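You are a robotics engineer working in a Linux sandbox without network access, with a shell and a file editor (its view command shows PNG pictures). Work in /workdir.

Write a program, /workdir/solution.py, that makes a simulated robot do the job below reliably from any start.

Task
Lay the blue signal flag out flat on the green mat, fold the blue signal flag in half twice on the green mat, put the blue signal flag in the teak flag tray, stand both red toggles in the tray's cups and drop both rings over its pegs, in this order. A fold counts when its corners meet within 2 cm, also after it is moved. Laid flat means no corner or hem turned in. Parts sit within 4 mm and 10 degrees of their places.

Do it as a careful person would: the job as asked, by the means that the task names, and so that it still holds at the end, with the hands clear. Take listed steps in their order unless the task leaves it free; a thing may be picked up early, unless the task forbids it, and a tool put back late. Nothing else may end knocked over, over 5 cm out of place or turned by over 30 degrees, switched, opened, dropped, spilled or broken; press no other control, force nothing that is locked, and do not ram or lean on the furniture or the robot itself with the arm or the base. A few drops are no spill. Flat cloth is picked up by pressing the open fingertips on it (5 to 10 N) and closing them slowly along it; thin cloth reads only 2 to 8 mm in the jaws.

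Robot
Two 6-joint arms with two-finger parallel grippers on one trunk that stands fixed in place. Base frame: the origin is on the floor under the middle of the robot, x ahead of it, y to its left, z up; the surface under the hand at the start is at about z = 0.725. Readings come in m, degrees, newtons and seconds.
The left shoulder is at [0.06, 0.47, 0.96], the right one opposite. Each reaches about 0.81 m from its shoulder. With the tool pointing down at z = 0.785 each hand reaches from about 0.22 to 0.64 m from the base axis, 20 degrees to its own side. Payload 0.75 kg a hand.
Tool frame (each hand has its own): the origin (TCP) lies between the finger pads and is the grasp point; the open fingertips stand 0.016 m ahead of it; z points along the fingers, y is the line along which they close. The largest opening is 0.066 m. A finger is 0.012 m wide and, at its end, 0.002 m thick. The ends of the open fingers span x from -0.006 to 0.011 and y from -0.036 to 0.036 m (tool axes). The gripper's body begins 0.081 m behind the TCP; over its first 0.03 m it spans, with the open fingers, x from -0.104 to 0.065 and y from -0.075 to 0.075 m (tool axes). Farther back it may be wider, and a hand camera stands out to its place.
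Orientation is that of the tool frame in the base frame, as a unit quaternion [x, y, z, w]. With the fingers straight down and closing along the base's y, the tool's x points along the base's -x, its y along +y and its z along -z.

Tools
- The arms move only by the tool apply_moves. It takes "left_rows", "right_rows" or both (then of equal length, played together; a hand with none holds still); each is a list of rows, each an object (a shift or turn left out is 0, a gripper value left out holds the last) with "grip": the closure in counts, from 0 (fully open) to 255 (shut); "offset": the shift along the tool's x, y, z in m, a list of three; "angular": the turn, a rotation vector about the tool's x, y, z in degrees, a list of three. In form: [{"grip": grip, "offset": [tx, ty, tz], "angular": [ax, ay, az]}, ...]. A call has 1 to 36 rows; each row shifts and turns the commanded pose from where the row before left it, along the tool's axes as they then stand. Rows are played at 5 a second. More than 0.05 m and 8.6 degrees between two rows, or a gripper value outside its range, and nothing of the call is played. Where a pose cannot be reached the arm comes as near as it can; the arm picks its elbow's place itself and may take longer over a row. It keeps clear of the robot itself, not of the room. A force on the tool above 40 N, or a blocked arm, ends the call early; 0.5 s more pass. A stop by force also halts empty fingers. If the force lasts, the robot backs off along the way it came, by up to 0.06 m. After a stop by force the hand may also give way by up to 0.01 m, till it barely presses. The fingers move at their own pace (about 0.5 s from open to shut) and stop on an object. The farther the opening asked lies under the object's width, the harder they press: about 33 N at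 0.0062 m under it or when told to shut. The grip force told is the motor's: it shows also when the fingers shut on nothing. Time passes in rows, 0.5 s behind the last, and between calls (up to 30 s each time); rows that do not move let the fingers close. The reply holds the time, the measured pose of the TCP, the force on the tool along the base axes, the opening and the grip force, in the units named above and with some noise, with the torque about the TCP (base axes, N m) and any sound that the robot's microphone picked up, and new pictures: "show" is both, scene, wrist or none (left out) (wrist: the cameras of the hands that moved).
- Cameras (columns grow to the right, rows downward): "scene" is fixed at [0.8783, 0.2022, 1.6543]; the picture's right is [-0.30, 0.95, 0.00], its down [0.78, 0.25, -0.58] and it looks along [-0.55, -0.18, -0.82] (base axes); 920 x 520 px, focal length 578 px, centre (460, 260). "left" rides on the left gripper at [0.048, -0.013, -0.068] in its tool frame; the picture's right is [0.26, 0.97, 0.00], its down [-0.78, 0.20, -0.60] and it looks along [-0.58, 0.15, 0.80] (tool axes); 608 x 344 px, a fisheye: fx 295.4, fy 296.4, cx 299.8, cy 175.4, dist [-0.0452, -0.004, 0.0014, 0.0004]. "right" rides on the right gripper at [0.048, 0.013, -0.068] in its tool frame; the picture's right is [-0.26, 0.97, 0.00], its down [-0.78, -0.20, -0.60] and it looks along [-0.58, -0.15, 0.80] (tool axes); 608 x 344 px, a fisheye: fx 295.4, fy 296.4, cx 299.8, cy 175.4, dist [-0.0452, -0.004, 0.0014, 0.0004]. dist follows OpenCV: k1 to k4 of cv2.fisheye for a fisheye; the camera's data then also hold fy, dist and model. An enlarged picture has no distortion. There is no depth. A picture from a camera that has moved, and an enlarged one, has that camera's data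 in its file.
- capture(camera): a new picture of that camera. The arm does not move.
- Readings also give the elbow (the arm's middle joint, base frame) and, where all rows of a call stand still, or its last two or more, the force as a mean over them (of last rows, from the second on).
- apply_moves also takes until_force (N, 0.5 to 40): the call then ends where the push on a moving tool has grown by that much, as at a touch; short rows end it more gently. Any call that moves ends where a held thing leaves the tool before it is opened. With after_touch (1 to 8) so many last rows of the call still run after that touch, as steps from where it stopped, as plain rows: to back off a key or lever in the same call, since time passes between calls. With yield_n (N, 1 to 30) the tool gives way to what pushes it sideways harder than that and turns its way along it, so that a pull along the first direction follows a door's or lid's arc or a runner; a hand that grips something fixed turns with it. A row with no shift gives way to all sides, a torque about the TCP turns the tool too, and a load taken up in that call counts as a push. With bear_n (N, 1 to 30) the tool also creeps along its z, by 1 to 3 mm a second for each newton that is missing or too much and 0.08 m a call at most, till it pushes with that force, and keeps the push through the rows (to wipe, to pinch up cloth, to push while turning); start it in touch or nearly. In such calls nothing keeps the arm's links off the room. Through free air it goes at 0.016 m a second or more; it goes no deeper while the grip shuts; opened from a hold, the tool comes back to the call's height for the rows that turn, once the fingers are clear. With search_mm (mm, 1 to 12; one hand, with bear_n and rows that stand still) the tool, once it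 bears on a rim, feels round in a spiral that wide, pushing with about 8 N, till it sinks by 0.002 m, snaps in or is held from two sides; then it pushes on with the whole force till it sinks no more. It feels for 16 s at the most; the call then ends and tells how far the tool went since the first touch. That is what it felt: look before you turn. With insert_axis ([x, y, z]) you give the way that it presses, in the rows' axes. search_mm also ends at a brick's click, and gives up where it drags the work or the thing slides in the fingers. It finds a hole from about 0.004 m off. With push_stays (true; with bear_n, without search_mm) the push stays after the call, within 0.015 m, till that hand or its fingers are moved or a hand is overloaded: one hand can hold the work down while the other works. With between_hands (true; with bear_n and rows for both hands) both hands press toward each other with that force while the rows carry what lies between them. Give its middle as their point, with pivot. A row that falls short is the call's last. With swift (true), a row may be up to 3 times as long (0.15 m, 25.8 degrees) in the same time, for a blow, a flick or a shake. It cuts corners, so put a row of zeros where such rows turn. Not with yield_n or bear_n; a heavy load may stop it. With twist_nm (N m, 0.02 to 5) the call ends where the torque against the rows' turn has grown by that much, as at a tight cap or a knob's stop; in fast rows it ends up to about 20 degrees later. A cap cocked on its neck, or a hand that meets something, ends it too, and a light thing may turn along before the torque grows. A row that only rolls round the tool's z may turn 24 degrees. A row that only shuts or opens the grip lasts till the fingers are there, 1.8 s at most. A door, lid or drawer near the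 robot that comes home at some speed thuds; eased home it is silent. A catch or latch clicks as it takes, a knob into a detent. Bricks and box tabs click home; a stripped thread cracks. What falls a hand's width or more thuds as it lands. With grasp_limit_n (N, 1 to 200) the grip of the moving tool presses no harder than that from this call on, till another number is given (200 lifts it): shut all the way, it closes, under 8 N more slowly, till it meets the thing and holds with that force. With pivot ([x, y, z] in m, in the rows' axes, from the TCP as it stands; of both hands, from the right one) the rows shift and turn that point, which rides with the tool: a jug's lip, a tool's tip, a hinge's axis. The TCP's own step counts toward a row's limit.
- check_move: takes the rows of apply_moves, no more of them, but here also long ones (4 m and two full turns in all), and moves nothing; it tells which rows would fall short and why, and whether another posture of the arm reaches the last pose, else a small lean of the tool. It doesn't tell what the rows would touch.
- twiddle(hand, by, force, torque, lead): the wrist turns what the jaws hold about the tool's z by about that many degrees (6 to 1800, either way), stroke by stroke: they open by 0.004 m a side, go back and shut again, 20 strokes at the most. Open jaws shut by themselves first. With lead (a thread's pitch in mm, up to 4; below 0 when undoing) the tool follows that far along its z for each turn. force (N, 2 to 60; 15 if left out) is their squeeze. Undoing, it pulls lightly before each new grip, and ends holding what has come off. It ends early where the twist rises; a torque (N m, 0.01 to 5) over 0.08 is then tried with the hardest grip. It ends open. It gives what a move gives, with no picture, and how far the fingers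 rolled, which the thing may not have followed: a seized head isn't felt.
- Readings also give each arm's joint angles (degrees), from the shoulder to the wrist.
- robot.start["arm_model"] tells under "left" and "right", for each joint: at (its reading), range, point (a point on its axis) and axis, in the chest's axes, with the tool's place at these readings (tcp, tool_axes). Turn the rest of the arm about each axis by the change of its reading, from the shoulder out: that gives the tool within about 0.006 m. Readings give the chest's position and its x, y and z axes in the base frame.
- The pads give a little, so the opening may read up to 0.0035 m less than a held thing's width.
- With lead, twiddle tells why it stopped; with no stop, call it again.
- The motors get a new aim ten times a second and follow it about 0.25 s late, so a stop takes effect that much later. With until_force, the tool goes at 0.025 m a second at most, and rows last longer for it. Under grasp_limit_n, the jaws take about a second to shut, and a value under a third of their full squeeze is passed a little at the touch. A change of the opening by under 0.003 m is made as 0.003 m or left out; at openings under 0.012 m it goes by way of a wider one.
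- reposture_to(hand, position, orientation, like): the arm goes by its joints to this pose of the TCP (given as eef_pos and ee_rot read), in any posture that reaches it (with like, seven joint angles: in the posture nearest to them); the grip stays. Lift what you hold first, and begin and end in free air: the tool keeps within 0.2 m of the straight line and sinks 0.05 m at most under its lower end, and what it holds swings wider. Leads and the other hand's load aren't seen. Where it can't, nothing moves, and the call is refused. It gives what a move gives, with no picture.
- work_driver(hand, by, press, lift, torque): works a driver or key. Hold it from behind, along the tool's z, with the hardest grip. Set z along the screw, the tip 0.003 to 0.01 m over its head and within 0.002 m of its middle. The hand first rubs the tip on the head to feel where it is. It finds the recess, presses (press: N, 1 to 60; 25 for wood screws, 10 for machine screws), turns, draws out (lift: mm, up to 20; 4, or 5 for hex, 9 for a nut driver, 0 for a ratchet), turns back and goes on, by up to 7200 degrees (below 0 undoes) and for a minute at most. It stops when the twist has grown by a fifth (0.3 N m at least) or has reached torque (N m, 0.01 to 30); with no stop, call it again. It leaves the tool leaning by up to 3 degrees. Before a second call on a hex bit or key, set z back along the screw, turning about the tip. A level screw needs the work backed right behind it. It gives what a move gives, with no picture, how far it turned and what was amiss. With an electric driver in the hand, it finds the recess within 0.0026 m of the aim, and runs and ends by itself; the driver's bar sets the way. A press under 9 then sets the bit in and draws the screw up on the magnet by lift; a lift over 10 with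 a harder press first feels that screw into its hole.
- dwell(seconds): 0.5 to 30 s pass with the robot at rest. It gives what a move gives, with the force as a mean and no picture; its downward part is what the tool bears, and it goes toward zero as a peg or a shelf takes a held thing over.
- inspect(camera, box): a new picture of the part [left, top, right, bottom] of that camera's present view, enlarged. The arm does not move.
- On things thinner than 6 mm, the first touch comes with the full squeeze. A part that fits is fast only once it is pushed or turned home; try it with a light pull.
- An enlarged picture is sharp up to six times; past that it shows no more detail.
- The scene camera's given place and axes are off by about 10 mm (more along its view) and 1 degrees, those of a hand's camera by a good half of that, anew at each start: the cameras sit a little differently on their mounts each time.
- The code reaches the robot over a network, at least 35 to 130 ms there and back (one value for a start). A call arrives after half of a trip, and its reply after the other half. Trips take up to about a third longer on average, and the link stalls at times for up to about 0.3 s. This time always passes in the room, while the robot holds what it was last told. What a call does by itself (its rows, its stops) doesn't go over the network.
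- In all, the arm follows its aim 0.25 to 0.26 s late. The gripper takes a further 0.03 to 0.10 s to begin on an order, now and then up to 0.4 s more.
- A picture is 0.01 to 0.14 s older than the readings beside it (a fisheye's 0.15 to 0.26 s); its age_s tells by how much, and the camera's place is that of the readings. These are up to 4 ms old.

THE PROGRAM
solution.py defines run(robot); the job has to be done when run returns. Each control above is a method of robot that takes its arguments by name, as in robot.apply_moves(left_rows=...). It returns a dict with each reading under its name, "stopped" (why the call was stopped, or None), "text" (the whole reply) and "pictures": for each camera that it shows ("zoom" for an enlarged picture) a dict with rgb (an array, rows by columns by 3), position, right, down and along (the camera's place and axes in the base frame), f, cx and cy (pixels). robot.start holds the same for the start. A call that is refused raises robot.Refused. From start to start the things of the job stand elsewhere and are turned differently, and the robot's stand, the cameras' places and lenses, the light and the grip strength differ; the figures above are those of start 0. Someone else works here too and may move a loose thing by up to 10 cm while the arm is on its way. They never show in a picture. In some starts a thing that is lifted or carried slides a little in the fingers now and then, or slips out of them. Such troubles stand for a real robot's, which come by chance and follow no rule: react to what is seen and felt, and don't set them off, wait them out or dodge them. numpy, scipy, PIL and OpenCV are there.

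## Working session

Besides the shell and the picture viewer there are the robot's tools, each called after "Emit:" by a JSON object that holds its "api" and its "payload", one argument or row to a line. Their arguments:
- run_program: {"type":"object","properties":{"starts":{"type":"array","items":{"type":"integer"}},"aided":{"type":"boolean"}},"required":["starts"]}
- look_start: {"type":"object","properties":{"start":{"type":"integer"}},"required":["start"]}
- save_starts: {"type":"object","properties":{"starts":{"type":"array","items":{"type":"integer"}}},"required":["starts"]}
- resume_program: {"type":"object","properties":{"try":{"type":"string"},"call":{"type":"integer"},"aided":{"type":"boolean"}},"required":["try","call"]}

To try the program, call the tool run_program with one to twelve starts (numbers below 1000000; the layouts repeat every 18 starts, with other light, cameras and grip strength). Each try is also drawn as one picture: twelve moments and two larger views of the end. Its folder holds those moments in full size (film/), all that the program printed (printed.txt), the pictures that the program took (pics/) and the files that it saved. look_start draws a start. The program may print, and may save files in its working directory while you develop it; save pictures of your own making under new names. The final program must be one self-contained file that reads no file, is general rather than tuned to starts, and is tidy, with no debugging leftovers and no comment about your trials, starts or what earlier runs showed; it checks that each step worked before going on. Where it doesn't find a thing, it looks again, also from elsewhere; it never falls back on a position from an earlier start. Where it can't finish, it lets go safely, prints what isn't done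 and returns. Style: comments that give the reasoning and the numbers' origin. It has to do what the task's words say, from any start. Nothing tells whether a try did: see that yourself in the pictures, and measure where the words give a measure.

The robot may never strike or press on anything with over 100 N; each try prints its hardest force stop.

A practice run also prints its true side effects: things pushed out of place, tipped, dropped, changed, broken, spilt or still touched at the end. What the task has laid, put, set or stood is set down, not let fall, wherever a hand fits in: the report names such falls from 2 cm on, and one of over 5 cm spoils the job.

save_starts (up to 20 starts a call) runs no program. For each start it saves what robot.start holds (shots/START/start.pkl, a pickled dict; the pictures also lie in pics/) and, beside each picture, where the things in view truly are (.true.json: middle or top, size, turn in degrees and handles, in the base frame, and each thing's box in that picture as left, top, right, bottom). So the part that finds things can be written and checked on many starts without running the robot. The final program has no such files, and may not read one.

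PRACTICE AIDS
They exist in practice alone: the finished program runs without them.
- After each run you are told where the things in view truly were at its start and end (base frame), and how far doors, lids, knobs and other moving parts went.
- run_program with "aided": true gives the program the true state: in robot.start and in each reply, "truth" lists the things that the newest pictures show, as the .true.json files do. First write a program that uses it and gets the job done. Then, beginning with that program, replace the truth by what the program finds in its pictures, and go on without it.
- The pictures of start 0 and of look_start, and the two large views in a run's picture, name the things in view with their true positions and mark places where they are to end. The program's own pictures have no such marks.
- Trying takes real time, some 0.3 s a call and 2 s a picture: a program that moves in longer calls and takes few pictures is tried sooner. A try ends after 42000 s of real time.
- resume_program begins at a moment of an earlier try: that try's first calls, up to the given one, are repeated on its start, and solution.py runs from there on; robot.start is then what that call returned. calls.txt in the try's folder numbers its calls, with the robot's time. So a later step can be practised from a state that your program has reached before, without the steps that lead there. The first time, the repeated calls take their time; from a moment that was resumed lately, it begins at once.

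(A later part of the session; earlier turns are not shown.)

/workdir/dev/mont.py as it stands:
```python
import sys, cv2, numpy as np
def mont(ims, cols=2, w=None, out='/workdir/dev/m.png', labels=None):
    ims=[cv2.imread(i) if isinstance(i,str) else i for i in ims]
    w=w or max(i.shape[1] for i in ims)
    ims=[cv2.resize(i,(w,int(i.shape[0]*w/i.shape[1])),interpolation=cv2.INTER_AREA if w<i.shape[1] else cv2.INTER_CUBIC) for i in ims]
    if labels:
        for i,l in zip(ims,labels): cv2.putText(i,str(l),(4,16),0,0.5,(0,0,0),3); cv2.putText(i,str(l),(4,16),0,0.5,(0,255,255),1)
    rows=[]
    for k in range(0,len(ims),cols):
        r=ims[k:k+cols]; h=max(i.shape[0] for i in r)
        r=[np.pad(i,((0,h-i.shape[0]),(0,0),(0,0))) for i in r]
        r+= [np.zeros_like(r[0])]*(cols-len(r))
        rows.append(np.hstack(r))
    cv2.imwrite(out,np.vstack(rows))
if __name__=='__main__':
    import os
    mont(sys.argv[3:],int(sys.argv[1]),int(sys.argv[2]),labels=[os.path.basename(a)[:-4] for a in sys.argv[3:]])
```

Emit:
{"api": "run_program", "payload": {
  "starts": [0,18,36,54,72,90,108,126,144,162,180,198],
  "aided": true
}}

```text
start 0: the program ran to its end; ended at 67 s after 43 calls; force stops 0; side effects: none; picture: runs/006_start0/film.png
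truly, at the start (base frame, m): blue signal flag middle [0.416, 0.02, 0.732], its own corners [[0.277, 0.141, 0.725], [0.268, -0.113, 0.736], [0.568, -0.105, 0.725], [0.572, 0.09, 0.727]], 63% lying open; green mat top [0.415, 0.005, 0.725], turned -90.0 degrees; teak flag tray inside top [0.408, -0.359, 0.731], turned -66.0 degrees; teak flag tray middle [0.385, -0.369, 0.741], turned -66.0 degrees; flag toggle middle [0.268, 0.445, 0.747], turned 27.0 degrees; halyard ring middle [0.282, 0.4, 0.735], turned -65.0 degrees; flag toggle middle [0.329, 0.341, 0.756], turned -42.0 degrees; halyard ring middle [0.374, 0.336, 0.737], turned -177.0 degrees; toggle board middle [0.314, 0.325, 0.733], turned -98.0 degrees
truly, at the end (base frame, m): blue signal flag middle [0.361, 0.074, 0.732], its own corners [[0.173, 0.18, 0.725], [0.364, -0.128, 0.735], [0.557, 0.057, 0.757], [0.308, 0.158, 0.748]], 59% lying open; green mat top [0.415, 0.005, 0.725], turned -90.0 degrees; teak flag tray inside top [0.408, -0.359, 0.731], turned -66.0 degrees; teak flag tray middle [0.385, -0.369, 0.741], turned -66.0 degrees; flag toggle middle [0.268, 0.445, 0.747], turned 27.0 degrees; halyard ring middle [0.282, 0.4, 0.735], turned -65.0 degrees; flag toggle middle [0.329, 0.341, 0.756], turned -42.0 degrees; halyard ring middle [0.374, 0.336, 0.737], turned -177.0 degrees; toggle board middle [0.314, 0.325, 0.733], turned -98.0 degrees

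start 18: the program ran to its end; ended at 75 s after 43 calls; force stops 0; side effects: none; picture: runs/006_start18/film.png
truly, at the start (base frame, m): blue signal flag middle [0.416, 0.02, 0.732], its own corners [[0.277, 0.141, 0.725], [0.268, -0.113, 0.736], [0.568, -0.105, 0.725], [0.572, 0.09, 0.727]], 63% lying open; green mat top [0.415, 0.005, 0.725], turned -90.0 degrees; teak flag tray inside top [0.408, -0.359, 0.731], turned -66.0 degrees; teak flag tray middle [0.385, -0.369, 0.741], turned -66.0 degrees; flag toggle middle [0.268, 0.445, 0.747], turned 27.0 degrees; halyard ring middle [0.282, 0.4, 0.735], turned -65.0 degrees; flag toggle middle [0.329, 0.341, 0.756], turned -42.0 degrees; halyard ring middle [0.374, 0.336, 0.737], turned -177.0 degrees; toggle board middle [0.314, 0.325, 0.733], turned -98.0 degrees
truly, at the end (base frame, m): blue signal flag middle [0.427, -0.058, 0.738], its own corners [[0.427, 0.046, 0.725], [0.347, -0.116, 0.742], [0.555, -0.056, 0.725], [0.404, -0.064, 0.744]], 22% lying open; green mat top [0.415, 0.005, 0.725], turned -90.0 degrees; teak flag tray inside top [0.408, -0.359, 0.731], turned -66.0 degrees; teak flag tray middle [0.385, -0.369, 0.741], turned -66.0 degrees; flag toggle middle [0.268, 0.445, 0.747], turned 27.0 degrees; halyard ring middle [0.282, 0.4, 0.735], turned -65.0 degrees; flag toggle middle [0.329, 0.341, 0.756], turned -42.0 degrees; halyard ring middle [0.374, 0.336, 0.737], turned -177.0 degrees; toggle board middle [0.314, 0.325, 0.733], turned -98.0 degrees

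start 36: the program ran to its end; ended at 74 s after 43 calls; force stops 0; side effects: none; picture: runs/006_start36/film.png
truly, at the start (base frame, m): blue signal flag middle [0.416, 0.02, 0.732], its own corners [[0.277, 0.141, 0.725], [0.268, -0.113, 0.736], [0.568, -0.105, 0.725], [0.572, 0.09, 0.727]], 63% lying open; green mat top [0.415, 0.005, 0.725], turned -90.0 degrees; teak flag tray inside top [0.408, -0.359, 0.731], turned -66.0 degrees; teak flag tray middle [0.385, -0.369, 0.741], turned -66.0 degrees; flag toggle middle [0.268, 0.445, 0.747], turned 27.0 degrees; halyard ring middle [0.282, 0.4, 0.735], turned -65.0 degrees; flag toggle middle [0.329, 0.341, 0.756], turned -42.0 degrees; halyard ring middle [0.374, 0.336, 0.737], turned -177.0 degrees; toggle board middle [0.314, 0.325, 0.733], turned -98.0 degrees
truly, at the end (base frame, m): blue signal flag middle [0.446, -0.091, 0.734], its own corners [[0.614, -0.106, 0.725], [0.294, -0.071, 0.727], [0.25, -0.068, 0.74], [0.575, -0.087, 0.729]], 39% lying open; green mat top [0.415, 0.005, 0.725], turned -90.0 degrees; teak flag tray inside top [0.408, -0.359, 0.731], turned -66.0 degrees; teak flag tray middle [0.385, -0.369, 0.741], turned -66.0 degrees; flag toggle middle [0.268, 0.445, 0.747], turned 27.0 degrees; flag toggle middle [0.329, 0.341, 0.756], turned -42.0 degrees; toggle board middle [0.314, 0.325, 0.733], turned -98.0 degrees

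start 54: the program ran to its end; ended at 76 s after 43 calls; force stops 0; side effects: none; picture: runs/006_start54/film.png
truly, at the start (base frame, m): blue signal flag middle [0.416, 0.02, 0.732], its own corners [[0.277, 0.141, 0.725], [0.268, -0.113, 0.736], [0.568, -0.105, 0.725], [0.572, 0.09, 0.727]], 63% lying open; green mat top [0.415, 0.005, 0.725], turned -90.0 degrees; teak flag tray inside top [0.408, -0.359, 0.731], turned -66.0 degrees; teak flag tray middle [0.385, -0.369, 0.741], turned -66.0 degrees; flag toggle middle [0.268, 0.445, 0.747], turned 27.0 degrees; halyard ring middle [0.282, 0.4, 0.735], turned -65.0 degrees; flag toggle middle [0.329, 0.341, 0.756], turned -42.0 degrees; halyard ring middle [0.374, 0.336, 0.737], turned -177.0 degrees; toggle board middle [0.314, 0.325, 0.733], turned -98.0 degrees
truly, at the end (base frame, m): blue signal flag middle [0.431, -0.001, 0.728], its own corners [[0.289, 0.191, 0.725], [0.283, -0.184, 0.736], [0.57, -0.178, 0.725], [0.577, 0.158, 0.738]], 96% lying open; green mat top [0.415, 0.005, 0.725], turned -90.0 degrees; teak flag tray inside top [0.408, -0.359, 0.731], turned -66.0 degrees; teak flag tray middle [0.385, -0.369, 0.741], turned -66.0 degrees; flag toggle middle [0.268, 0.445, 0.747], turned 27.0 degrees; halyard ring middle [0.282, 0.4, 0.735], turned -65.0 degrees; flag toggle middle [0.329, 0.341, 0.756], turned -42.0 degrees; halyard ring middle [0.374, 0.336, 0.737], turned -177.0 degrees; toggle board middle [0.314, 0.325, 0.733], turned -98.0 degrees

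start 72: the program ran to its end; ended at 71 s after 43 calls; force stops 0; side effects: none; picture: runs/006_start72/film.png
truly, at the start (base frame, m): blue signal flag middle [0.416, 0.02, 0.732], its own corners [[0.277, 0.141, 0.725], [0.268, -0.113, 0.736], [0.568, -0.105, 0.725], [0.572, 0.09, 0.727]], 63% lying open; green mat top [0.415, 0.005, 0.725], turned -90.0 degrees; teak flag tray inside top [0.408, -0.359, 0.731], turned -66.0 degrees; teak flag tray middle [0.385, -0.369, 0.741], turned -66.0 degrees; flag toggle middle [0.268, 0.445, 0.747], turned 27.0 degrees; halyard ring middle [0.282, 0.4, 0.735], turned -65.0 degrees; flag toggle middle [0.329, 0.341, 0.756], turned -42.0 degrees; halyard ring middle [0.374, 0.336, 0.737], turned -177.0 degrees; toggle board middle [0.314, 0.325, 0.733], turned -98.0 degrees
truly, at the end (base frame, m): blue signal flag middle [0.444, -0.012, 0.729], its own corners [[0.304, 0.166, 0.725], [0.317, -0.17, 0.738], [0.549, -0.187, 0.734], [0.554, 0.147, 0.728]], 81% lying open; green mat top [0.415, 0.005, 0.725], turned -90.0 degrees; teak flag tray inside top [0.408, -0.359, 0.731], turned -66.0 degrees; teak flag tray middle [0.385, -0.369, 0.741], turned -66.0 degrees; halyard ring middle [0.374, 0.336, 0.737], turned -177.0 degrees; toggle board middle [0.314, 0.325, 0.733], turned -98.0 degrees

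start 90: the program ran to its end; ended at 73 s after 43 calls; force stops 0; side effects: none; picture: runs/006_start90/film.png
truly, at the start (base frame, m): blue signal flag middle [0.416, 0.02, 0.732], its own corners [[0.277, 0.141, 0.725], [0.268, -0.113, 0.736], [0.568, -0.105, 0.725], [0.572, 0.09, 0.727]], 63% lying open; green mat top [0.415, 0.005, 0.725], turned -90.0 degrees; teak flag tray inside top [0.408, -0.359, 0.731], turned -66.0 degrees; teak flag tray middle [0.385, -0.369, 0.741], turned -66.0 degrees; flag toggle middle [0.268, 0.445, 0.747], turned 27.0 degrees; halyard ring middle [0.282, 0.4, 0.735], turned -65.0 degrees; flag toggle middle [0.329, 0.341, 0.756], turned -42.0 degrees; halyard ring middle [0.374, 0.336, 0.737], turned -177.0 degrees; toggle board middle [0.314, 0.325, 0.733], turned -98.0 degrees
truly, at the end (base frame, m): blue signal flag middle [0.434, 0.0, 0.728], its own corners [[0.292, 0.191, 0.725], [0.289, -0.183, 0.738], [0.567, -0.183, 0.737], [0.559, 0.17, 0.726]], 95% lying open; green mat top [0.415, 0.005, 0.725], turned -90.0 degrees; teak flag tray inside top [0.408, -0.359, 0.731], turned -66.0 degrees; teak flag tray middle [0.385, -0.369, 0.741], turned -66.0 degrees; flag toggle middle [0.268, 0.445, 0.747], turned 27.0 degrees; halyard ring middle [0.282, 0.4, 0.735], turned -65.0 degrees; flag toggle middle [0.329, 0.341, 0.756], turned -42.0 degrees; halyard ring middle [0.374, 0.336, 0.737], turned -177.0 degrees

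start 108: the program ran to its end; ended at 76 s after 43 calls; force stops 0; side effects: none; picture: runs/006_start108/film.png
truly, at the start (base frame, m): blue signal flag middle [0.416, 0.02, 0.732], its own corners [[0.277, 0.141, 0.725], [0.268, -0.113, 0.736], [0.568, -0.105, 0.725], [0.572, 0.09, 0.727]], 63% lying open; green mat top [0.415, 0.005, 0.725], turned -90.0 degrees; teak flag tray inside top [0.408, -0.359, 0.731], turned -66.0 degrees; teak flag tray middle [0.385, -0.369, 0.741], turned -66.0 degrees; flag toggle middle [0.268, 0.445, 0.747], turned 27.0 degrees; halyard ring middle [0.282, 0.4, 0.735], turned -65.0 degrees; flag toggle middle [0.329, 0.341, 0.756], turned -42.0 degrees; halyard ring middle [0.374, 0.336, 0.737], turned -177.0 degrees; toggle board middle [0.314, 0.325, 0.733], turned -98.0 degrees
truly, at the end (base frame, m): blue signal flag middle [0.309, 0.007, 0.732], its own corners [[0.276, 0.165, 0.733], [0.275, -0.175, 0.734], [0.276, -0.136, 0.757], [0.29, 0.142, 0.736]], 41% lying open; green mat top [0.415, 0.005, 0.725], turned -90.0 degrees; teak flag tray inside top [0.408, -0.359, 0.731], turned -66.0 degrees; teak flag tray middle [0.385, -0.369, 0.741], turned -66.0 degrees; flag toggle middle [0.268, 0.445, 0.747], turned 27.0 degrees; halyard ring middle [0.282, 0.4, 0.735], turned -65.0 degrees; flag toggle middle [0.329, 0.341, 0.756], turned -42.0 degrees; halyard ring middle [0.374, 0.336, 0.737], turned -177.0 degrees; toggle board middle [0.314, 0.325, 0.733], turned -98.0 degrees

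start 126: the program ran to its end; ended at 72 s after 43 calls; force stops 0; side effects: none; picture: runs/006_start126/film.png
truly, at the start (base frame, m): blue signal flag middle [0.416, 0.02, 0.732], its own corners [[0.277, 0.141, 0.725], [0.268, -0.113, 0.736], [0.568, -0.105, 0.725], [0.572, 0.09, 0.727]], 63% lying open; green mat top [0.415, 0.005, 0.725], turned -90.0 degrees; teak flag tray inside top [0.408, -0.359, 0.731], turned -66.0 degrees; teak flag tray middle [0.385, -0.369, 0.741], turned -66.0 degrees; flag toggle middle [0.268, 0.445, 0.747], turned 27.0 degrees; halyard ring middle [0.282, 0.4, 0.735], turned -65.0 degrees; flag toggle middle [0.329, 0.341, 0.756], turned -42.0 degrees; halyard ring middle [0.374, 0.336, 0.737], turned -177.0 degrees; toggle board middle [0.314, 0.325, 0.733], turned -98.0 degrees
truly, at the end (base frame, m): blue signal flag middle [0.386, -0.061, 0.736], its own corners [[0.336, 0.055, 0.725], [0.4, -0.22, 0.734], [0.515, -0.014, 0.725], [0.357, -0.072, 0.745]], 38% lying open; green mat top [0.415, 0.005, 0.725], turned -90.0 degrees; teak flag tray inside top [0.408, -0.359, 0.731], turned -66.0 degrees; teak flag tray middle [0.385, -0.369, 0.741], turned -66.0 degrees; flag toggle middle [0.268, 0.445, 0.747], turned 27.0 degrees; halyard ring middle [0.282, 0.4, 0.735], turned -65.0 degrees; flag toggle middle [0.329, 0.341, 0.756], turned -42.0 degrees; halyard ring middle [0.374, 0.336, 0.737], turned -177.0 degrees; toggle board middle [0.314, 0.325, 0.733], turned -98.0 degrees

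start 144: the program ran to its end; ended at 70 s after 43 calls; force stops 0; side effects: none; picture: runs/006_start144/film.png
truly, at the start (base frame, m): blue signal flag middle [0.416, 0.02, 0.732], its own corners [[0.277, 0.141, 0.725], [0.268, -0.113, 0.736], [0.568, -0.105, 0.725], [0.572, 0.09, 0.727]], 63% lying open; green mat top [0.415, 0.005, 0.725], turned -90.0 degrees; teak flag tray inside top [0.408, -0.359, 0.731], turned -66.0 degrees; teak flag tray middle [0.385, -0.369, 0.741], turned -66.0 degrees; flag toggle middle [0.268, 0.445, 0.747], turned 27.0 degrees; halyard ring middle [0.282, 0.4, 0.735], turned -65.0 degrees; flag toggle middle [0.329, 0.341, 0.756], turned -42.0 degrees; halyard ring middle [0.374, 0.336, 0.737], turned -177.0 degrees; toggle board middle [0.314, 0.325, 0.733], turned -98.0 degrees
truly, at the end (base frame, m): blue signal flag middle [0.35, -0.031, 0.745], its own corners [[0.197, -0.053, 0.725], [0.312, -0.126, 0.741], [0.465, -0.043, 0.726], [0.3, 0.007, 0.781]], 27% lying open; green mat top [0.415, 0.005, 0.725], turned -90.0 degrees; teak flag tray inside top [0.408, -0.359, 0.731], turned -66.0 degrees; teak flag tray middle [0.385, -0.369, 0.741], turned -66.0 degrees; flag toggle middle [0.268, 0.445, 0.747], turned 27.0 degrees; halyard ring middle [0.282, 0.4, 0.735], turned -65.0 degrees; flag toggle middle [0.329, 0.341, 0.756], turned -42.0 degrees; halyard ring middle [0.374, 0.336, 0.737], turned -177.0 degrees; toggle board middle [0.314, 0.325, 0.733], turned -98.0 degrees

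start 162: the program ran to its end; ended at 72 s after 43 calls; force stops 0; side effects: none; picture: runs/006_start162/film.png
truly, at the start (base frame, m): blue signal flag middle [0.416, 0.02, 0.732], its own corners [[0.277, 0.141, 0.725], [0.268, -0.113, 0.736], [0.568, -0.105, 0.725], [0.572, 0.09, 0.727]], 63% lying open; green mat top [0.415, 0.005, 0.725], turned -90.0 degrees; teak flag tray inside top [0.408, -0.359, 0.731], turned -66.0 degrees; teak flag tray middle [0.385, -0.369, 0.741], turned -66.0 degrees; flag toggle middle [0.268, 0.445, 0.747], turned 27.0 degrees; halyard ring middle [0.282, 0.4, 0.735], turned -65.0 degrees; flag toggle middle [0.329, 0.341, 0.756], turned -42.0 degrees; halyard ring middle [0.374, 0.336, 0.737], turned -177.0 degrees; toggle board middle [0.314, 0.325, 0.733], turned -98.0 degrees
truly, at the end (base frame, m): blue signal flag middle [0.375, -0.079, 0.738], its own corners [[0.269, -0.02, 0.739], [0.349, -0.174, 0.743], [0.54, -0.011, 0.725], [0.325, -0.077, 0.744]], 26% lying open; green mat top [0.415, 0.005, 0.725], turned -90.0 degrees; teak flag tray inside top [0.408, -0.359, 0.731], turned -66.0 degrees; teak flag tray middle [0.385, -0.369, 0.741], turned -66.0 degrees; flag toggle middle [0.268, 0.445, 0.747], turned 27.0 degrees; halyard ring middle [0.282, 0.4, 0.735], turned -65.0 degrees; flag toggle middle [0.329, 0.341, 0.756], turned -42.0 degrees; halyard ring middle [0.374, 0.336, 0.737], turned -177.0 degrees; toggle board middle [0.314, 0.325, 0.733], turned -98.0 degrees

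start 180: the program ran to its end; ended at 71 s after 43 calls; force stops 0; side effects: none; picture: runs/006_start180/film.png
truly, at the start (base frame, m): blue signal flag middle [0.416, 0.02, 0.732], its own corners [[0.277, 0.141, 0.725], [0.268, -0.113, 0.736], [0.568, -0.105, 0.725], [0.572, 0.09, 0.727]], 63% lying open; green mat top [0.415, 0.005, 0.725], turned -90.0 degrees; teak flag tray inside top [0.408, -0.359, 0.731], turned -66.0 degrees; teak flag tray middle [0.385, -0.369, 0.741], turned -66.0 degrees; flag toggle middle [0.268, 0.445, 0.747], turned 27.0 degrees; halyard ring middle [0.282, 0.4, 0.735], turned -65.0 degrees; flag toggle middle [0.329, 0.341, 0.756], turned -42.0 degrees; halyard ring middle [0.374, 0.336, 0.737], turned -177.0 degrees; toggle board middle [0.314, 0.325, 0.733], turned -98.0 degrees
truly, at the end (base frame, m): blue signal flag middle [0.407, -0.024, 0.729], its own corners [[0.264, 0.148, 0.725], [0.3, -0.198, 0.737], [0.566, -0.179, 0.727], [0.494, 0.153, 0.738]], 78% lying open; green mat top [0.415, 0.005, 0.725], turned -90.0 degrees; teak flag tray inside top [0.408, -0.359, 0.731], turned -66.0 degrees; teak flag tray middle [0.385, -0.369, 0.741], turned -66.0 degrees; flag toggle middle [0.268, 0.445, 0.747], turned 27.0 degrees; halyard ring middle [0.282, 0.4, 0.735], turned -65.0 degrees; flag toggle middle [0.329, 0.341, 0.756], turned -42.0 degrees; halyard ring middle [0.374, 0.336, 0.737], turned -177.0 degrees; toggle board middle [0.314, 0.325, 0.733], turned -98.0 degrees

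start 198: the program ran to its end; ended at 78 s after 43 calls; force stops 0; side effects: none; picture: runs/006_start198/film.png
truly, at the start (base frame, m): blue signal flag middle [0.416, 0.02, 0.732], its own corners [[0.277, 0.141, 0.725], [0.268, -0.113, 0.736], [0.568, -0.105, 0.725], [0.572, 0.09, 0.727]], 63% lying open; green mat top [0.415, 0.005, 0.725], turned -90.0 degrees; teak flag tray inside top [0.408, -0.359, 0.731], turned -66.0 degrees; teak flag tray middle [0.385, -0.369, 0.741], turned -66.0 degrees; flag toggle middle [0.268, 0.445, 0.747], turned 27.0 degrees; halyard ring middle [0.282, 0.4, 0.735], turned -65.0 degrees; flag toggle middle [0.329, 0.341, 0.756], turned -42.0 degrees; halyard ring middle [0.374, 0.336, 0.737], turned -177.0 degrees; toggle board middle [0.314, 0.325, 0.733], turned -98.0 degrees
truly, at the end (base frame, m): blue signal flag middle [0.355, -0.008, 0.734], its own corners [[0.194, 0.142, 0.725], [0.359, -0.182, 0.74], [0.562, -0.012, 0.733], [0.299, -0.025, 0.739]], 51% lying open; green mat top [0.415, 0.005, 0.725], turned -90.0 degrees; teak flag tray inside top [0.408, -0.359, 0.731], turned -66.0 degrees; teak flag tray middle [0.385, -0.369, 0.741], turned -66.0 degrees; flag toggle middle [0.268, 0.445, 0.747], turned 27.0 degrees; halyard ring middle [0.282, 0.4, 0.735], turned -65.0 degrees; flag toggle middle [0.329, 0.341, 0.756], turned -42.0 degrees; halyard ring middle [0.374, 0.336, 0.737], turned -177.0 degrees; toggle board middle [0.314, 0.325, 0.733], turned -98.0 degrees
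```

```bash
cd /workdir; for s in 0 54 108; do echo == $s; cat runs/006_start$s/log.txt | cut -c1-200; done; python3 dev/mont.py 4 480 $(for s in 0 18 36 54 72 90 108 126 144 162 180 198; do echo runs/006_start$s/s01_flat.jpg; done)
```

```text
== 0
V 0 mat [0.4206 0.0068 0.0085] [0.0056 0.0018]
above    l t23.0 tip [0.4011 0.1072 0.762 ] err [ 2.3 -3.3  2. ] F [-4.6  3.7  1.7] w 0.0659 0.0 
above    r t23.0 tip [ 0.4152 -0.0847  0.7599] err [ 2.1  2.8 -0.1] F [-4.5 -4.5  2. ] w 0.0659 0.1 
down     l t24.2 tip [0.3996 0.1067 0.7278] err [ 0.8 -3.8  0.8] F [-3.4  2.2  3.9] w 0.0659 0.0 
down     r t24.2 tip [ 0.4152 -0.0831  0.7285] err [2.2 4.4 1.5] F [0.2 0.4 3.7] w 0.0659 0.0 
bear     l t25.6 tip [0.401  0.1056 0.7277] err [ 2.2 -4.9  2.7] F [-3.5  3.6  9.3] w 0.0659 0.2 
bear     r t25.6 tip [ 0.4158 -0.0819  0.7284] err [2.7 5.6 3.4] F [-1.7 -3.3 10.2] w 0.0659 0.0 
drag     l t28.1 tip [0.4056 0.167  0.728 ] err  F [ 3.8 -5.2 14.4] w 0.0659 0.1 
drag     r t28.1 tip [ 0.4194 -0.1485  0.7279] err  F [ 3.6  6.7 14.2] w 0.0659 0.1 
   flag  [[0.28, 0.192, 0.725], [0.272, -0.177, 0.74], [0.57, -0.168, 0.725], [0.576, 0.152, 0.74]] open 0.94 top 0.751
drag     l t29.1 tip [0.4059 0.1742 0.7278] err  F [ 4.5 -6.6 14.2] w 0.0659 0.1 
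drag     r t29.1 tip [ 0.4192 -0.1572  0.7278] err  F [ 3.6  5.9 13.3] w 0.0659 0.0 
   flag  [[0.28, 0.195, 0.725], [0.271, -0.181, 0.739], [0.569, -0.18, 0.725], [0.577, 0.162, 0.74]] open 0.98 top 0.747
drag     l t30.2 tip [0.4052 0.1809 0.7278] err  F [ 3.9 -6.8 12.7] w 0.0659 0.2 
drag     r t30.2 tip [ 0.419  -0.1632  0.7277] err  F [ 5.1  7.  13.1] w 0.0659 0.0 
   flag  [[0.28, 0.19, 0.725], [0.286, -0.152, 0.734], [0.568, -0.181, 0.725], [0.549, 0.18, 0.74]] open 0.89 top 0.755
up       l t31.4 tip [0.4068 0.1765 0.7811] err [ 1.6 -4.3 -6.7] F [-2.  -0.1 -3. ] w 0.0659 0.1 
up       r t31.4 tip [ 0.4187 -0.162   0.7795] err [-0.2  1.3 -8.2] F [-1.2 -1.5 -2.9] w 0.0659 0.1 
   flag FLAT [[0.278, 0.191, 0.725], [0.284, -0.159, 0.735], [0.564, -0.179, 0.725], [0.553, 0.188, 0.736]] open 0.9 top 0.749
above    l t36.0 tip [0.5478 0.161  0.7597] err [ 0.2 -2.8 -0.3] F [ 0.6 -1.1  2. ] w 0.03 0.1 
above    r t36.0 tip [ 0.5608 -0.1522  0.76  ] err [ 2.2 -0.9  0. ] F [1.9 2.  1.7] w 0.03 0.0 
down     l t37.1 tip [0.5472 0.1649 0.7268] err [-0.4  1.1 -0.2] F [-5.7  3.5  2.9] w 0.03 0.0 
down     r t37.1 tip [ 0.5586 -0.1497  0.7274] err [0.  1.5 0.4] F [-6.6 -4.8  1.7] w 0.03 0.0 
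bear     l t38.5 tip [0.5522 0.1625 0.7267] err [ 4.6 -1.2  1.7] F [-7.6  4.2  9.1] w 0.03 0.4 
bear     r t38.5 tip [ 0.5637 -0.1458  0.7266] err [5.1 5.5 1.6] F [-7.6 -5.1  7.6] w 0.03 0.4 
shut     l t40.2 tip [0.558  0.1522 0.7266] err  F [-5.8  5.5  8.7] w 0.0017 33.3 
shut     r t40.2 tip [ 0.5692 -0.1335  0.7266] err  F [-6.7 -6.6  8.9] w 0.0 25.4 
   flag  [[0.303, 0.197, 0.725], [0.305, -0.157, 0.735], [0.569, -0.153, 0.729], [0.562, 0.165, 0.725]] open 0.82 top 0.748
lift     l t41.6 tip [0.5334 0.1546 0.7803] err [  0.5   2.4 -19.6] F [ 6.8 -4.3 -2.6] w 0.0017 32.9 
lift     r t41.6 tip [ 0.5432 -0.1335  0.781 ] err [ -0.3  -1.6 -18.7] F [ 7.9  5.7 -2.4] w 0.0 26.2 
   flag  [[0.295, 0.206, 0.725], [0.305, -0.155, 0.735], [0.572, -0.142, 0.728], [0.537, 0.167, 0.773]] open 0.8 top 0.789
   flag  [[0.241, 0.208, 0.725], [0.344, -0.151, 0.735], [0.592, -0.05, 0.728], [0.429, 0.163, 0.848]] open 0.67 top 0.864
laid     l t47.0 tip [0.2975 0.1526 0.7445] err [2.9 0.9 5.5] F [0.9 0.1 1. ] w 0.0017 33.4 
laid     r t47.0 tip [ 0.3019 -0.1163  0.7456] err [ 1.3 -0.1  6.6] F [1.1 0.6 1.8] w 0.0 26.6 
   flag  [[0.161, 0.163, 0.722], [0.364, -0.139, 0.735], [0.556, 0.045, 0.754], [0.301, 0.167, 0.745]] open 0.6 top 0.779
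   flag  [[0.16, 0.162, 0.721], [0.365, -0.139, 0.735], [0.557, 0.048, 0.754], [0.297, 0.163, 0.747]] open 0.62 top 0.756
   flag FOLD1 [[0.16, 0.163, 0.721], [0.365, -0.139, 0.735], [0.557, 0.047, 0.755], [0.295, 0.164, 0.747]] open 0.62 top 0.758
fold2 0 0.03 0.5
above    l t53.7 tip [0.3729 0.1357 0.761 ] err [ 0.8 -1.   1. ] F [ 1.  -1.1  1.3] w 0.0298 0.1 
down     l t54.9 tip [0.3727 0.1365 0.7271] err [ 0.6 -0.3  0.1] F [-0.8  2.1  2.9] w 0.0298 0.1 
bear     l t56.2 tip [0.3744 0.1346 0.7266] err [ 2.3 -2.1  1.6] F [-2.3  3.5 12.4] w 0.0298 0.0 
shut     l t58.1 tip [0.3765 0.1231 0.7268] err [  4.4 -13.6   1.8] F [-2.1  5.1  8.4] w 0.0 26.4 
   flag  [[0.175, 0.179, 0.725], [0.363, -0.127, 0.735], [0.558, 0.056, 0.756], [0.313, 0.157, 0.747]] open 0.59 top 0.758
   flag  [[0.173, 0.18, 0.725], [0.364, -0.128, 0.735], [0.557, 0.057, 0.757], [0.308, 0.158, 0.748]] open 0.59 top 0.759
laid     l t63.7 tip [ 0.3768 -0.0014  0.7471] err [ 0.3  1.2 -2.9] F [ 1.2 -1.6  1.3] w 0.0 26.1 
   flag  [[0.173, 0.18, 0.725], [0.364, -0.128, 0.735], [0.557, 0.057, 0.757], [0.308, 0.158, 0.748]] open 0.59 top 0.759
   flag FOLD2 [[0.173, 0.18, 0.725], [0.364, -0.128, 0.735], [0.557, 0.057, 0.757], [0.308, 0.158, 0.748]] open 0.59 top 0.759
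== 54
V 3 mat [0.4203 0.0067 0.0067] [0.0053 0.0017]
above    l t23.2 tip [0.3998 0.1124 0.7606] err [1.3 1.9 0.6] F [ 1.5 -0.9  1.8] w 0.0659 0.1 
above    r t23.2 tip [ 0.4138 -0.0879  0.761 ] err [ 1.1 -0.3  1. ] F [1.8 1.2 1.8] w 0.0659 0.1 
down     l t24.3 tip [0.4004 0.1085 0.7281] err [ 1.9 -2.   1.1] F [-3.8  4.   3.5] w 0.0659 0.1 
down     r t24.3 tip [ 0.4117 -0.0883  0.7279] err [-1.  -0.8  0.9] F [-5.2 -3.8  3.7] w 0.0659 0.0 
bear     l t25.7 tip [0.4025 0.1057 0.7282] err [ 4.  -4.8  3.2] F [-3.4  4.   9.6] w 0.0659 0.0 
bear     r t25.7 tip [ 0.4157 -0.0836  0.7277] err [3.  4.  2.7] F [-4.8 -4.3  8.2] w 0.0659 0.0 
drag     l t28.4 tip [0.4061 0.1652 0.7282] err  F [ 2.8 -6.6 15.6] w 0.0659 0.0 
drag     r t28.4 tip [ 0.4194 -0.1464  0.7277] err  F [ 4.5  6.5 15.6] w 0.0659 0.1 
   flag  [[0.283, 0.196, 0.725], [0.277, -0.176, 0.737], [0.574, -0.152, 0.725], [0.567, 0.108, 0.735]] open 0.88 top 0.755
drag     l t29.4 tip [0.4055 0.1729 0.7281] err  F [ 4.8 -5.2 13.6] w 0.0659 0.1 
drag     r t29.4 tip [ 0.4191 -0.1536  0.7277] err  F [ 4.5  5.8 14.2] w 0.0659 0.1 
   flag  [[0.281, 0.198, 0.725], [0.276, -0.178, 0.74], [0.573, -0.164, 0.725], [0.572, 0.133, 0.737]] open 0.93 top 0.757
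drag     l t30.4 tip [0.4057 0.1802 0.7283] err  F [ 3.2 -6.4 13.5] w 0.0659 0.2 
drag     r t30.4 tip [ 0.419  -0.1613  0.7276] err  F [ 3.2  5.6 13.5] w 0.0659 0.0 
   flag  [[0.281, 0.197, 0.725], [0.278, -0.176, 0.748], [0.573, -0.178, 0.725], [0.574, 0.155, 0.738]] open 0.97 top 0.757
up       l t31.7 tip [0.4048 0.1787 0.7773] err [ -0.9  -1.5 -11. ] F [ 1.9 -0.9 -2.7] w 0.0659 0.0 
up       r t31.7 tip [ 0.4166 -0.1618  0.7753] err [ -2.4  -0.6 -12.3] F [-0.3 -0.7 -2.5] w 0.0659 0.1 
   flag FLAT [[0.278, 0.198, 0.725], [0.272, -0.179, 0.736], [0.57, -0.183, 0.725], [0.573, 0.173, 0.737]] open 1.0 top 0.748
above    l t36.0 tip [0.5681 0.1526 0.758 ] err [ 0.8 -1.1 -2. ] F [-2.8  1.7  1.2] w 0.0196 0.0 
above    r t36.0 tip [ 0.5632 -0.156   0.7585] err [-1.1  4.3 -1.5] F [-0.3 -0.2  1.9] w 0.0204 0.1 
down     l t37.2 tip [0.5708 0.1516 0.7299] err [ 3.5 -2.1  2.9] F [-1.6  1.   2. ] w 0.0196 0.1 
down     r t37.2 tip [ 0.5656 -0.1608  0.7284] err [ 1.3 -0.5  1.4] F [-4.1 -2.6  1.4] w 0.0204 0.1 
bear     l t38.5 tip [0.5737 0.15   0.7269] err [ 6.4 -3.7  1.9] F [-7.3  3.8  7.9] w 0.02 0.3 
bear     r t38.5 tip [ 0.5699 -0.1591  0.7261] err [5.6 1.2 1.1] F [-7.7 -4.8  7.9] w 0.0204 0.2 
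shut     l t40.2 tip [0.5789 0.1443 0.727 ] err  F [-7.4  6.4  7.9] w 0.0 3.4 
shut     r t40.2 tip [ 0.5757 -0.1538  0.7263] err  F [-7.2 -7.   9.1] w 0.0 1.2 
   flag  [[0.293, 0.192, 0.725], [0.287, -0.184, 0.738], [0.57, -0.175, 0.726], [0.579, 0.157, 0.736]] open 0.94 top 0.742
lift     l t41.9 tip [0.5524 0.1448 0.7839] err [  0.7  -1.8 -16.3] F [ 6.6 -5.4 -2.2] w 0.0 3.6 
lift     r t41.9 tip [ 0.5504 -0.1542  0.7839] err [  2.1  -1.1 -15.6] F [ 7.1  4.3 -1.9] w 0.0 0.1 
   flag  [[0.289, 0.191, 0.725], [0.283, -0.184, 0.736], [0.57, -0.178, 0.725], [0.577, 0.158, 0.738]] open 0.96 top 0.743
   flag  [[0.289, 0.191, 0.725], [0.283, -0.184, 0.736], [0.57, -0.178, 0.725], [0.577, 0.158, 0.738]] open 0.96 top 0.743
laid     l t47.5 tip [0.296  0.1691 0.7446] err [1.7 0.4 5.6] F [ 1.3 -1.5  2.7] w 0.0 3.2 
laid     r t47.5 tip [ 0.2908 -0.1478  0.7444] err [ 2.5 -1.5  5.4] F [0.9 1.9 2.5] w 0.0 0.0 
   flag  [[0.289, 0.191, 0.725], [0.283, -0.184, 0.736], [0.57, -0.178, 0.725], [0.577, 0.158, 0.738]] open 0.96 top 0.743
   flag  [[0.289, 0.191, 0.725], [0.283, -0.184, 0.736], [0.57, -0.178, 0.725], [0.577, 0.158, 0.738]] open 0.96 top 0.743
   flag FOLD1 [[0.289, 0.191, 0.725], [0.283, -0.184, 0.736], [0.57, -0.178, 0.725], [0.577, 0.158, 0.738]] open 0.96 top 0.743
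fold2 90 0.045 0.5
above    l t57.4 tip [0.634  0.1593 0.8629] err [-20.8  12.6 102.9] F [-3.   2.   1.2] w 0.0455 0.1 
down     l t60.5 tip [0.6322 0.158  0.8233] err [-22.6  11.2  96.3] F [10.7 -4.1 -0.9] w 0.0455 0.2 
bear     l t61.9 tip [0.6399 0.1532 0.839 ] err [-14.9   6.5 114. ] F [-5.3  3.3  0.5] w 0.0455 0.0 
shut     l t64.1 tip [0.6411 0.1507 0.8375] err [-13.7   3.9 112.5] F [-3.2  1.8  1.1] w 0.0 20.7 
   flag  [[0.289, 0.191, 0.725], [0.283, -0.184, 0.736], [0.57, -0.178, 0.725], [0.577, 0.158, 0.738]] open 0.96 top 0.743
   flag  [[0.289, 0.191, 0.725], [0.283, -0.184, 0.736], [0.57, -0.178, 0.725], [0.577, 0.158, 0.738]] open 0.96 top 0.743
laid     l t70.9 tip [ 0.5458 -0.054   0.8975] err [-95.3 116.2 147.5] F [-6.9  6.7 -0.7] w 0.0 21.1 
   flag  [[0.289, 0.191, 0.725], [0.283, -0.184, 0.736], [0.57, -0.178, 0.725], [0.577, 0.158, 0.738]] open 0.96 top 0.743
   flag FOLD2 [[0.289, 0.191, 0.725], [0.283, -0.184, 0.736], [0.57, -0.178, 0.725], [0.577, 0.158, 0.738]] open 0.96 top 0.743
== 108
V 6 mat [0.4204 0.0067 0.0079] [0.0054 0.0017]
above    l t24.1 tip [0.4024 0.1081 0.7612] err [ 3.8 -2.4  1.2] F [-3.4  3.6  2.5] w 0.066 0.1 
above    r t24.1 tip [ 0.4146 -0.0879  0.7579] err [ 1.8 -0.3 -2.1] F [1.4 1.6 1.8] w 0.066 0.1 
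down     l t25.3 tip [0.4047 0.1047 0.7315] err [ 6.2 -5.7  4.5] F [-0.6  0.8  1.2] w 0.066 0.1 
down     r t25.3 tip [ 0.4122 -0.0871  0.7279] err [-0.6  0.5  0.9] F [-3.8 -3.4  2. ] w 0.066 0.1 
bear     l t26.8 tip [0.4045 0.1025 0.7281] err [ 5.9 -7.9  3.1] F [-4.1  5.3 10.8] w 0.066 0.0 
bear     r t26.8 tip [ 0.415  -0.0823  0.7278] err [2.2 5.3 2.8] F [-3.8 -4.7  9.2] w 0.066 0.0 
drag     l t29.4 tip [0.4063 0.1625 0.7278] err  F [ 3.5 -6.3 15.7] w 0.066 0.1 
drag     r t29.4 tip [ 0.4189 -0.1441  0.7279] err  F [ 3.9  5.1 16.1] w 0.066 0.1 
   flag  [[0.277, 0.193, 0.725], [0.275, -0.174, 0.738], [0.573, -0.151, 0.725], [0.57, 0.131, 0.737]] open 0.9 top 0.759
drag     l t30.4 tip [0.4064 0.171  0.7279] err  F [ 3.9 -5.6 13.4] w 0.066 0.1 
drag     r t30.4 tip [ 0.4187 -0.1515  0.7278] err  F [ 4.5  6.5 13.4] w 0.066 0.0 
   flag  [[0.277, 0.197, 0.725], [0.275, -0.178, 0.739], [0.573, -0.16, 0.725], [0.571, 0.158, 0.741]] open 0.95 top 0.753
drag     l t31.4 tip [0.4058 0.1775 0.7278] err  F [ 4.5 -6.3 13.2] w 0.066 0.1 
drag     r t31.4 tip [ 0.4184 -0.1593  0.7278] err  F [ 3.4  5.9 13.5] w 0.066 0.2 
   flag  [[0.276, 0.197, 0.725], [0.274, -0.179, 0.743], [0.572, -0.178, 0.725], [0.572, 0.18, 0.74]] open 1.0 top 0.743
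up       l t32.6 tip [0.4107 0.1716 0.7804] err [ 5.  -5.9 -7.4] F [ 0.2  0.3 -3.1] w 0.066 0.0 
up       r t32.6 tip [ 0.4155 -0.1586  0.7757] err [ -2.9   0.7 -12.2] F [-1.4 -0.4 -2.7] w 0.066 0.0 
   flag FLAT [[0.274, 0.193, 0.725], [0.27, -0.181, 0.735], [0.569, -0.186, 0.725], [0.571, 0.184, 0.737]] open 1.0 top 0.737
above    l t37.1 tip [0.5681 0.1523 0.7584] err [ 2.7  0.1 -1.6] F [ 1.8 -1.   2.5] w 0.0451 0.0 
above    r t37.1 tip [ 0.5633 -0.1477  0.7605] err [-0.   3.1  0.5] F [1.6 1.5 2.3] w 0.0451 0.1 
down     l t38.4 tip [0.564  0.1537 0.7269] err [-1.3  1.5 -0.1] F [-6.1  4.3  2.6] w 0.0451 0.2 
down     r t38.4 tip [ 0.5628 -0.1499  0.7275] err [-0.6  0.9  0.5] F [-5.8 -3.3  1.8] w 0.0451 0.0 
bear     l t39.8 tip [0.5683 0.1505 0.7265] err [ 2.9 -1.7  1.5] F [-6.4  4.7  7.2] w 0.0451 0.2 
bear     r t39.8 tip [ 0.5679 -0.1478  0.7262] err [4.5 3.  1.2] F [-8.  -5.   7.9] w 0.0451 0.4 
shut     l t41.5 tip [0.5742 0.1305 0.7265] err  F [-7.1  6.3  8.5] w 0.0015 30.3 
shut     r t41.5 tip [ 0.5741 -0.13    0.7263] err  F [-7.  -6.9  7.5] w 0.0015 29.7 
   flag  [[0.301, 0.195, 0.725], [0.295, -0.179, 0.738], [0.578, -0.145, 0.725], [0.579, 0.143, 0.725]] open 0.9 top 0.743
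lift     l t43.1 tip [0.5462 0.1332 0.7801] err [ -0.9   1.9 -19.6] F [ 6.6 -6.3 -3.1] w 0.0015 30.0 
lift     r t43.1 tip [ 0.5452 -0.1297  0.78  ] err [ -1.5  -0.3 -19.5] F [ 7.3  4.5 -2.3] w 0.0015 29.6 
   flag  [[0.285, 0.194, 0.725], [0.283, -0.181, 0.735], [0.549, -0.143, 0.772], [0.549, 0.145, 0.772]] open 0.85 top 0.795
   flag  [[0.276, 0.193, 0.725], [0.284, -0.178, 0.736], [0.435, -0.14, 0.846], [0.436, 0.144, 0.842]] open 0.5 top 0.874
laid     l t49.1 tip [0.292  0.1395 0.7448] err [1.7 0.8 5.8] F [ 1.1 -0.7  1.9] w 0.0015 30.3 
laid     r t49.1 tip [ 0.2892 -0.1226  0.7444] err [2.8 0.7 5.4] F [0.7 1.5 2. ] w 0.0015 29.8 
   flag  [[0.273, 0.198, 0.725], [0.28, -0.175, 0.736], [0.292, -0.136, 0.736], [0.292, 0.151, 0.731]] open 0.41 top 0.762
   flag  [[0.273, 0.198, 0.725], [0.28, -0.175, 0.735], [0.286, -0.136, 0.748], [0.291, 0.15, 0.737]] open 0.44 top 0.764
   flag FOLD1 [[0.273, 0.198, 0.725], [0.28, -0.175, 0.735], [0.28, -0.135, 0.758], [0.291, 0.15, 0.737]] open 0.44 top 0.772
fold2 0 0.03 0.15
above    l t61.0 tip [0.3202 0.1222 0.7609] err [ 2.1 -1.5  0.9] F [ 1.7 -1.1  1.4] w 0.0301 0.1 
down     l t62.3 tip [0.3197 0.1216 0.728 ] err [ 1.6 -2.   1. ] F [ 0.4 -1.3  2.2] w 0.0301 0.1 
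bear     l t63.7 tip [0.321  0.1203 0.7266] err [ 2.9 -3.4  1.6] F [-2.8  4.1 15.1] w 0.0306 1.3 
shut     l t65.6 tip [0.3225 0.109  0.7266] err [  4.4 -14.7   1.6] F [-3.7  5.5 12.5] w 0.002 1.5 
   flag  [[0.279, 0.162, 0.73], [0.275, -0.174, 0.734], [0.276, -0.135, 0.757], [0.291, 0.137, 0.733]] open 0.4 top 0.77
   flag  [[0.276, 0.165, 0.733], [0.275, -0.175, 0.734], [0.276, -0.136, 0.757], [0.29, 0.142, 0.736]] open 0.41 top 0.77
laid     l t71.8 tip [ 0.3256 -0.1105  0.7512] err [3.1 0.1 1.2] F [ 0.8 -1.5  1.8] w 0.0 22.9 
   flag  [[0.276, 0.165, 0.733], [0.275, -0.175, 0.734], [0.276, -0.136, 0.757], [0.29, 0.142, 0.736]] open 0.41 top 0.77
   flag FOLD2 [[0.276, 0.165, 0.733], [0.275, -0.175, 0.734], [0.276, -0.136, 0.757], [0.29, 0.142, 0.736]] open 0.41 top 0.77
```

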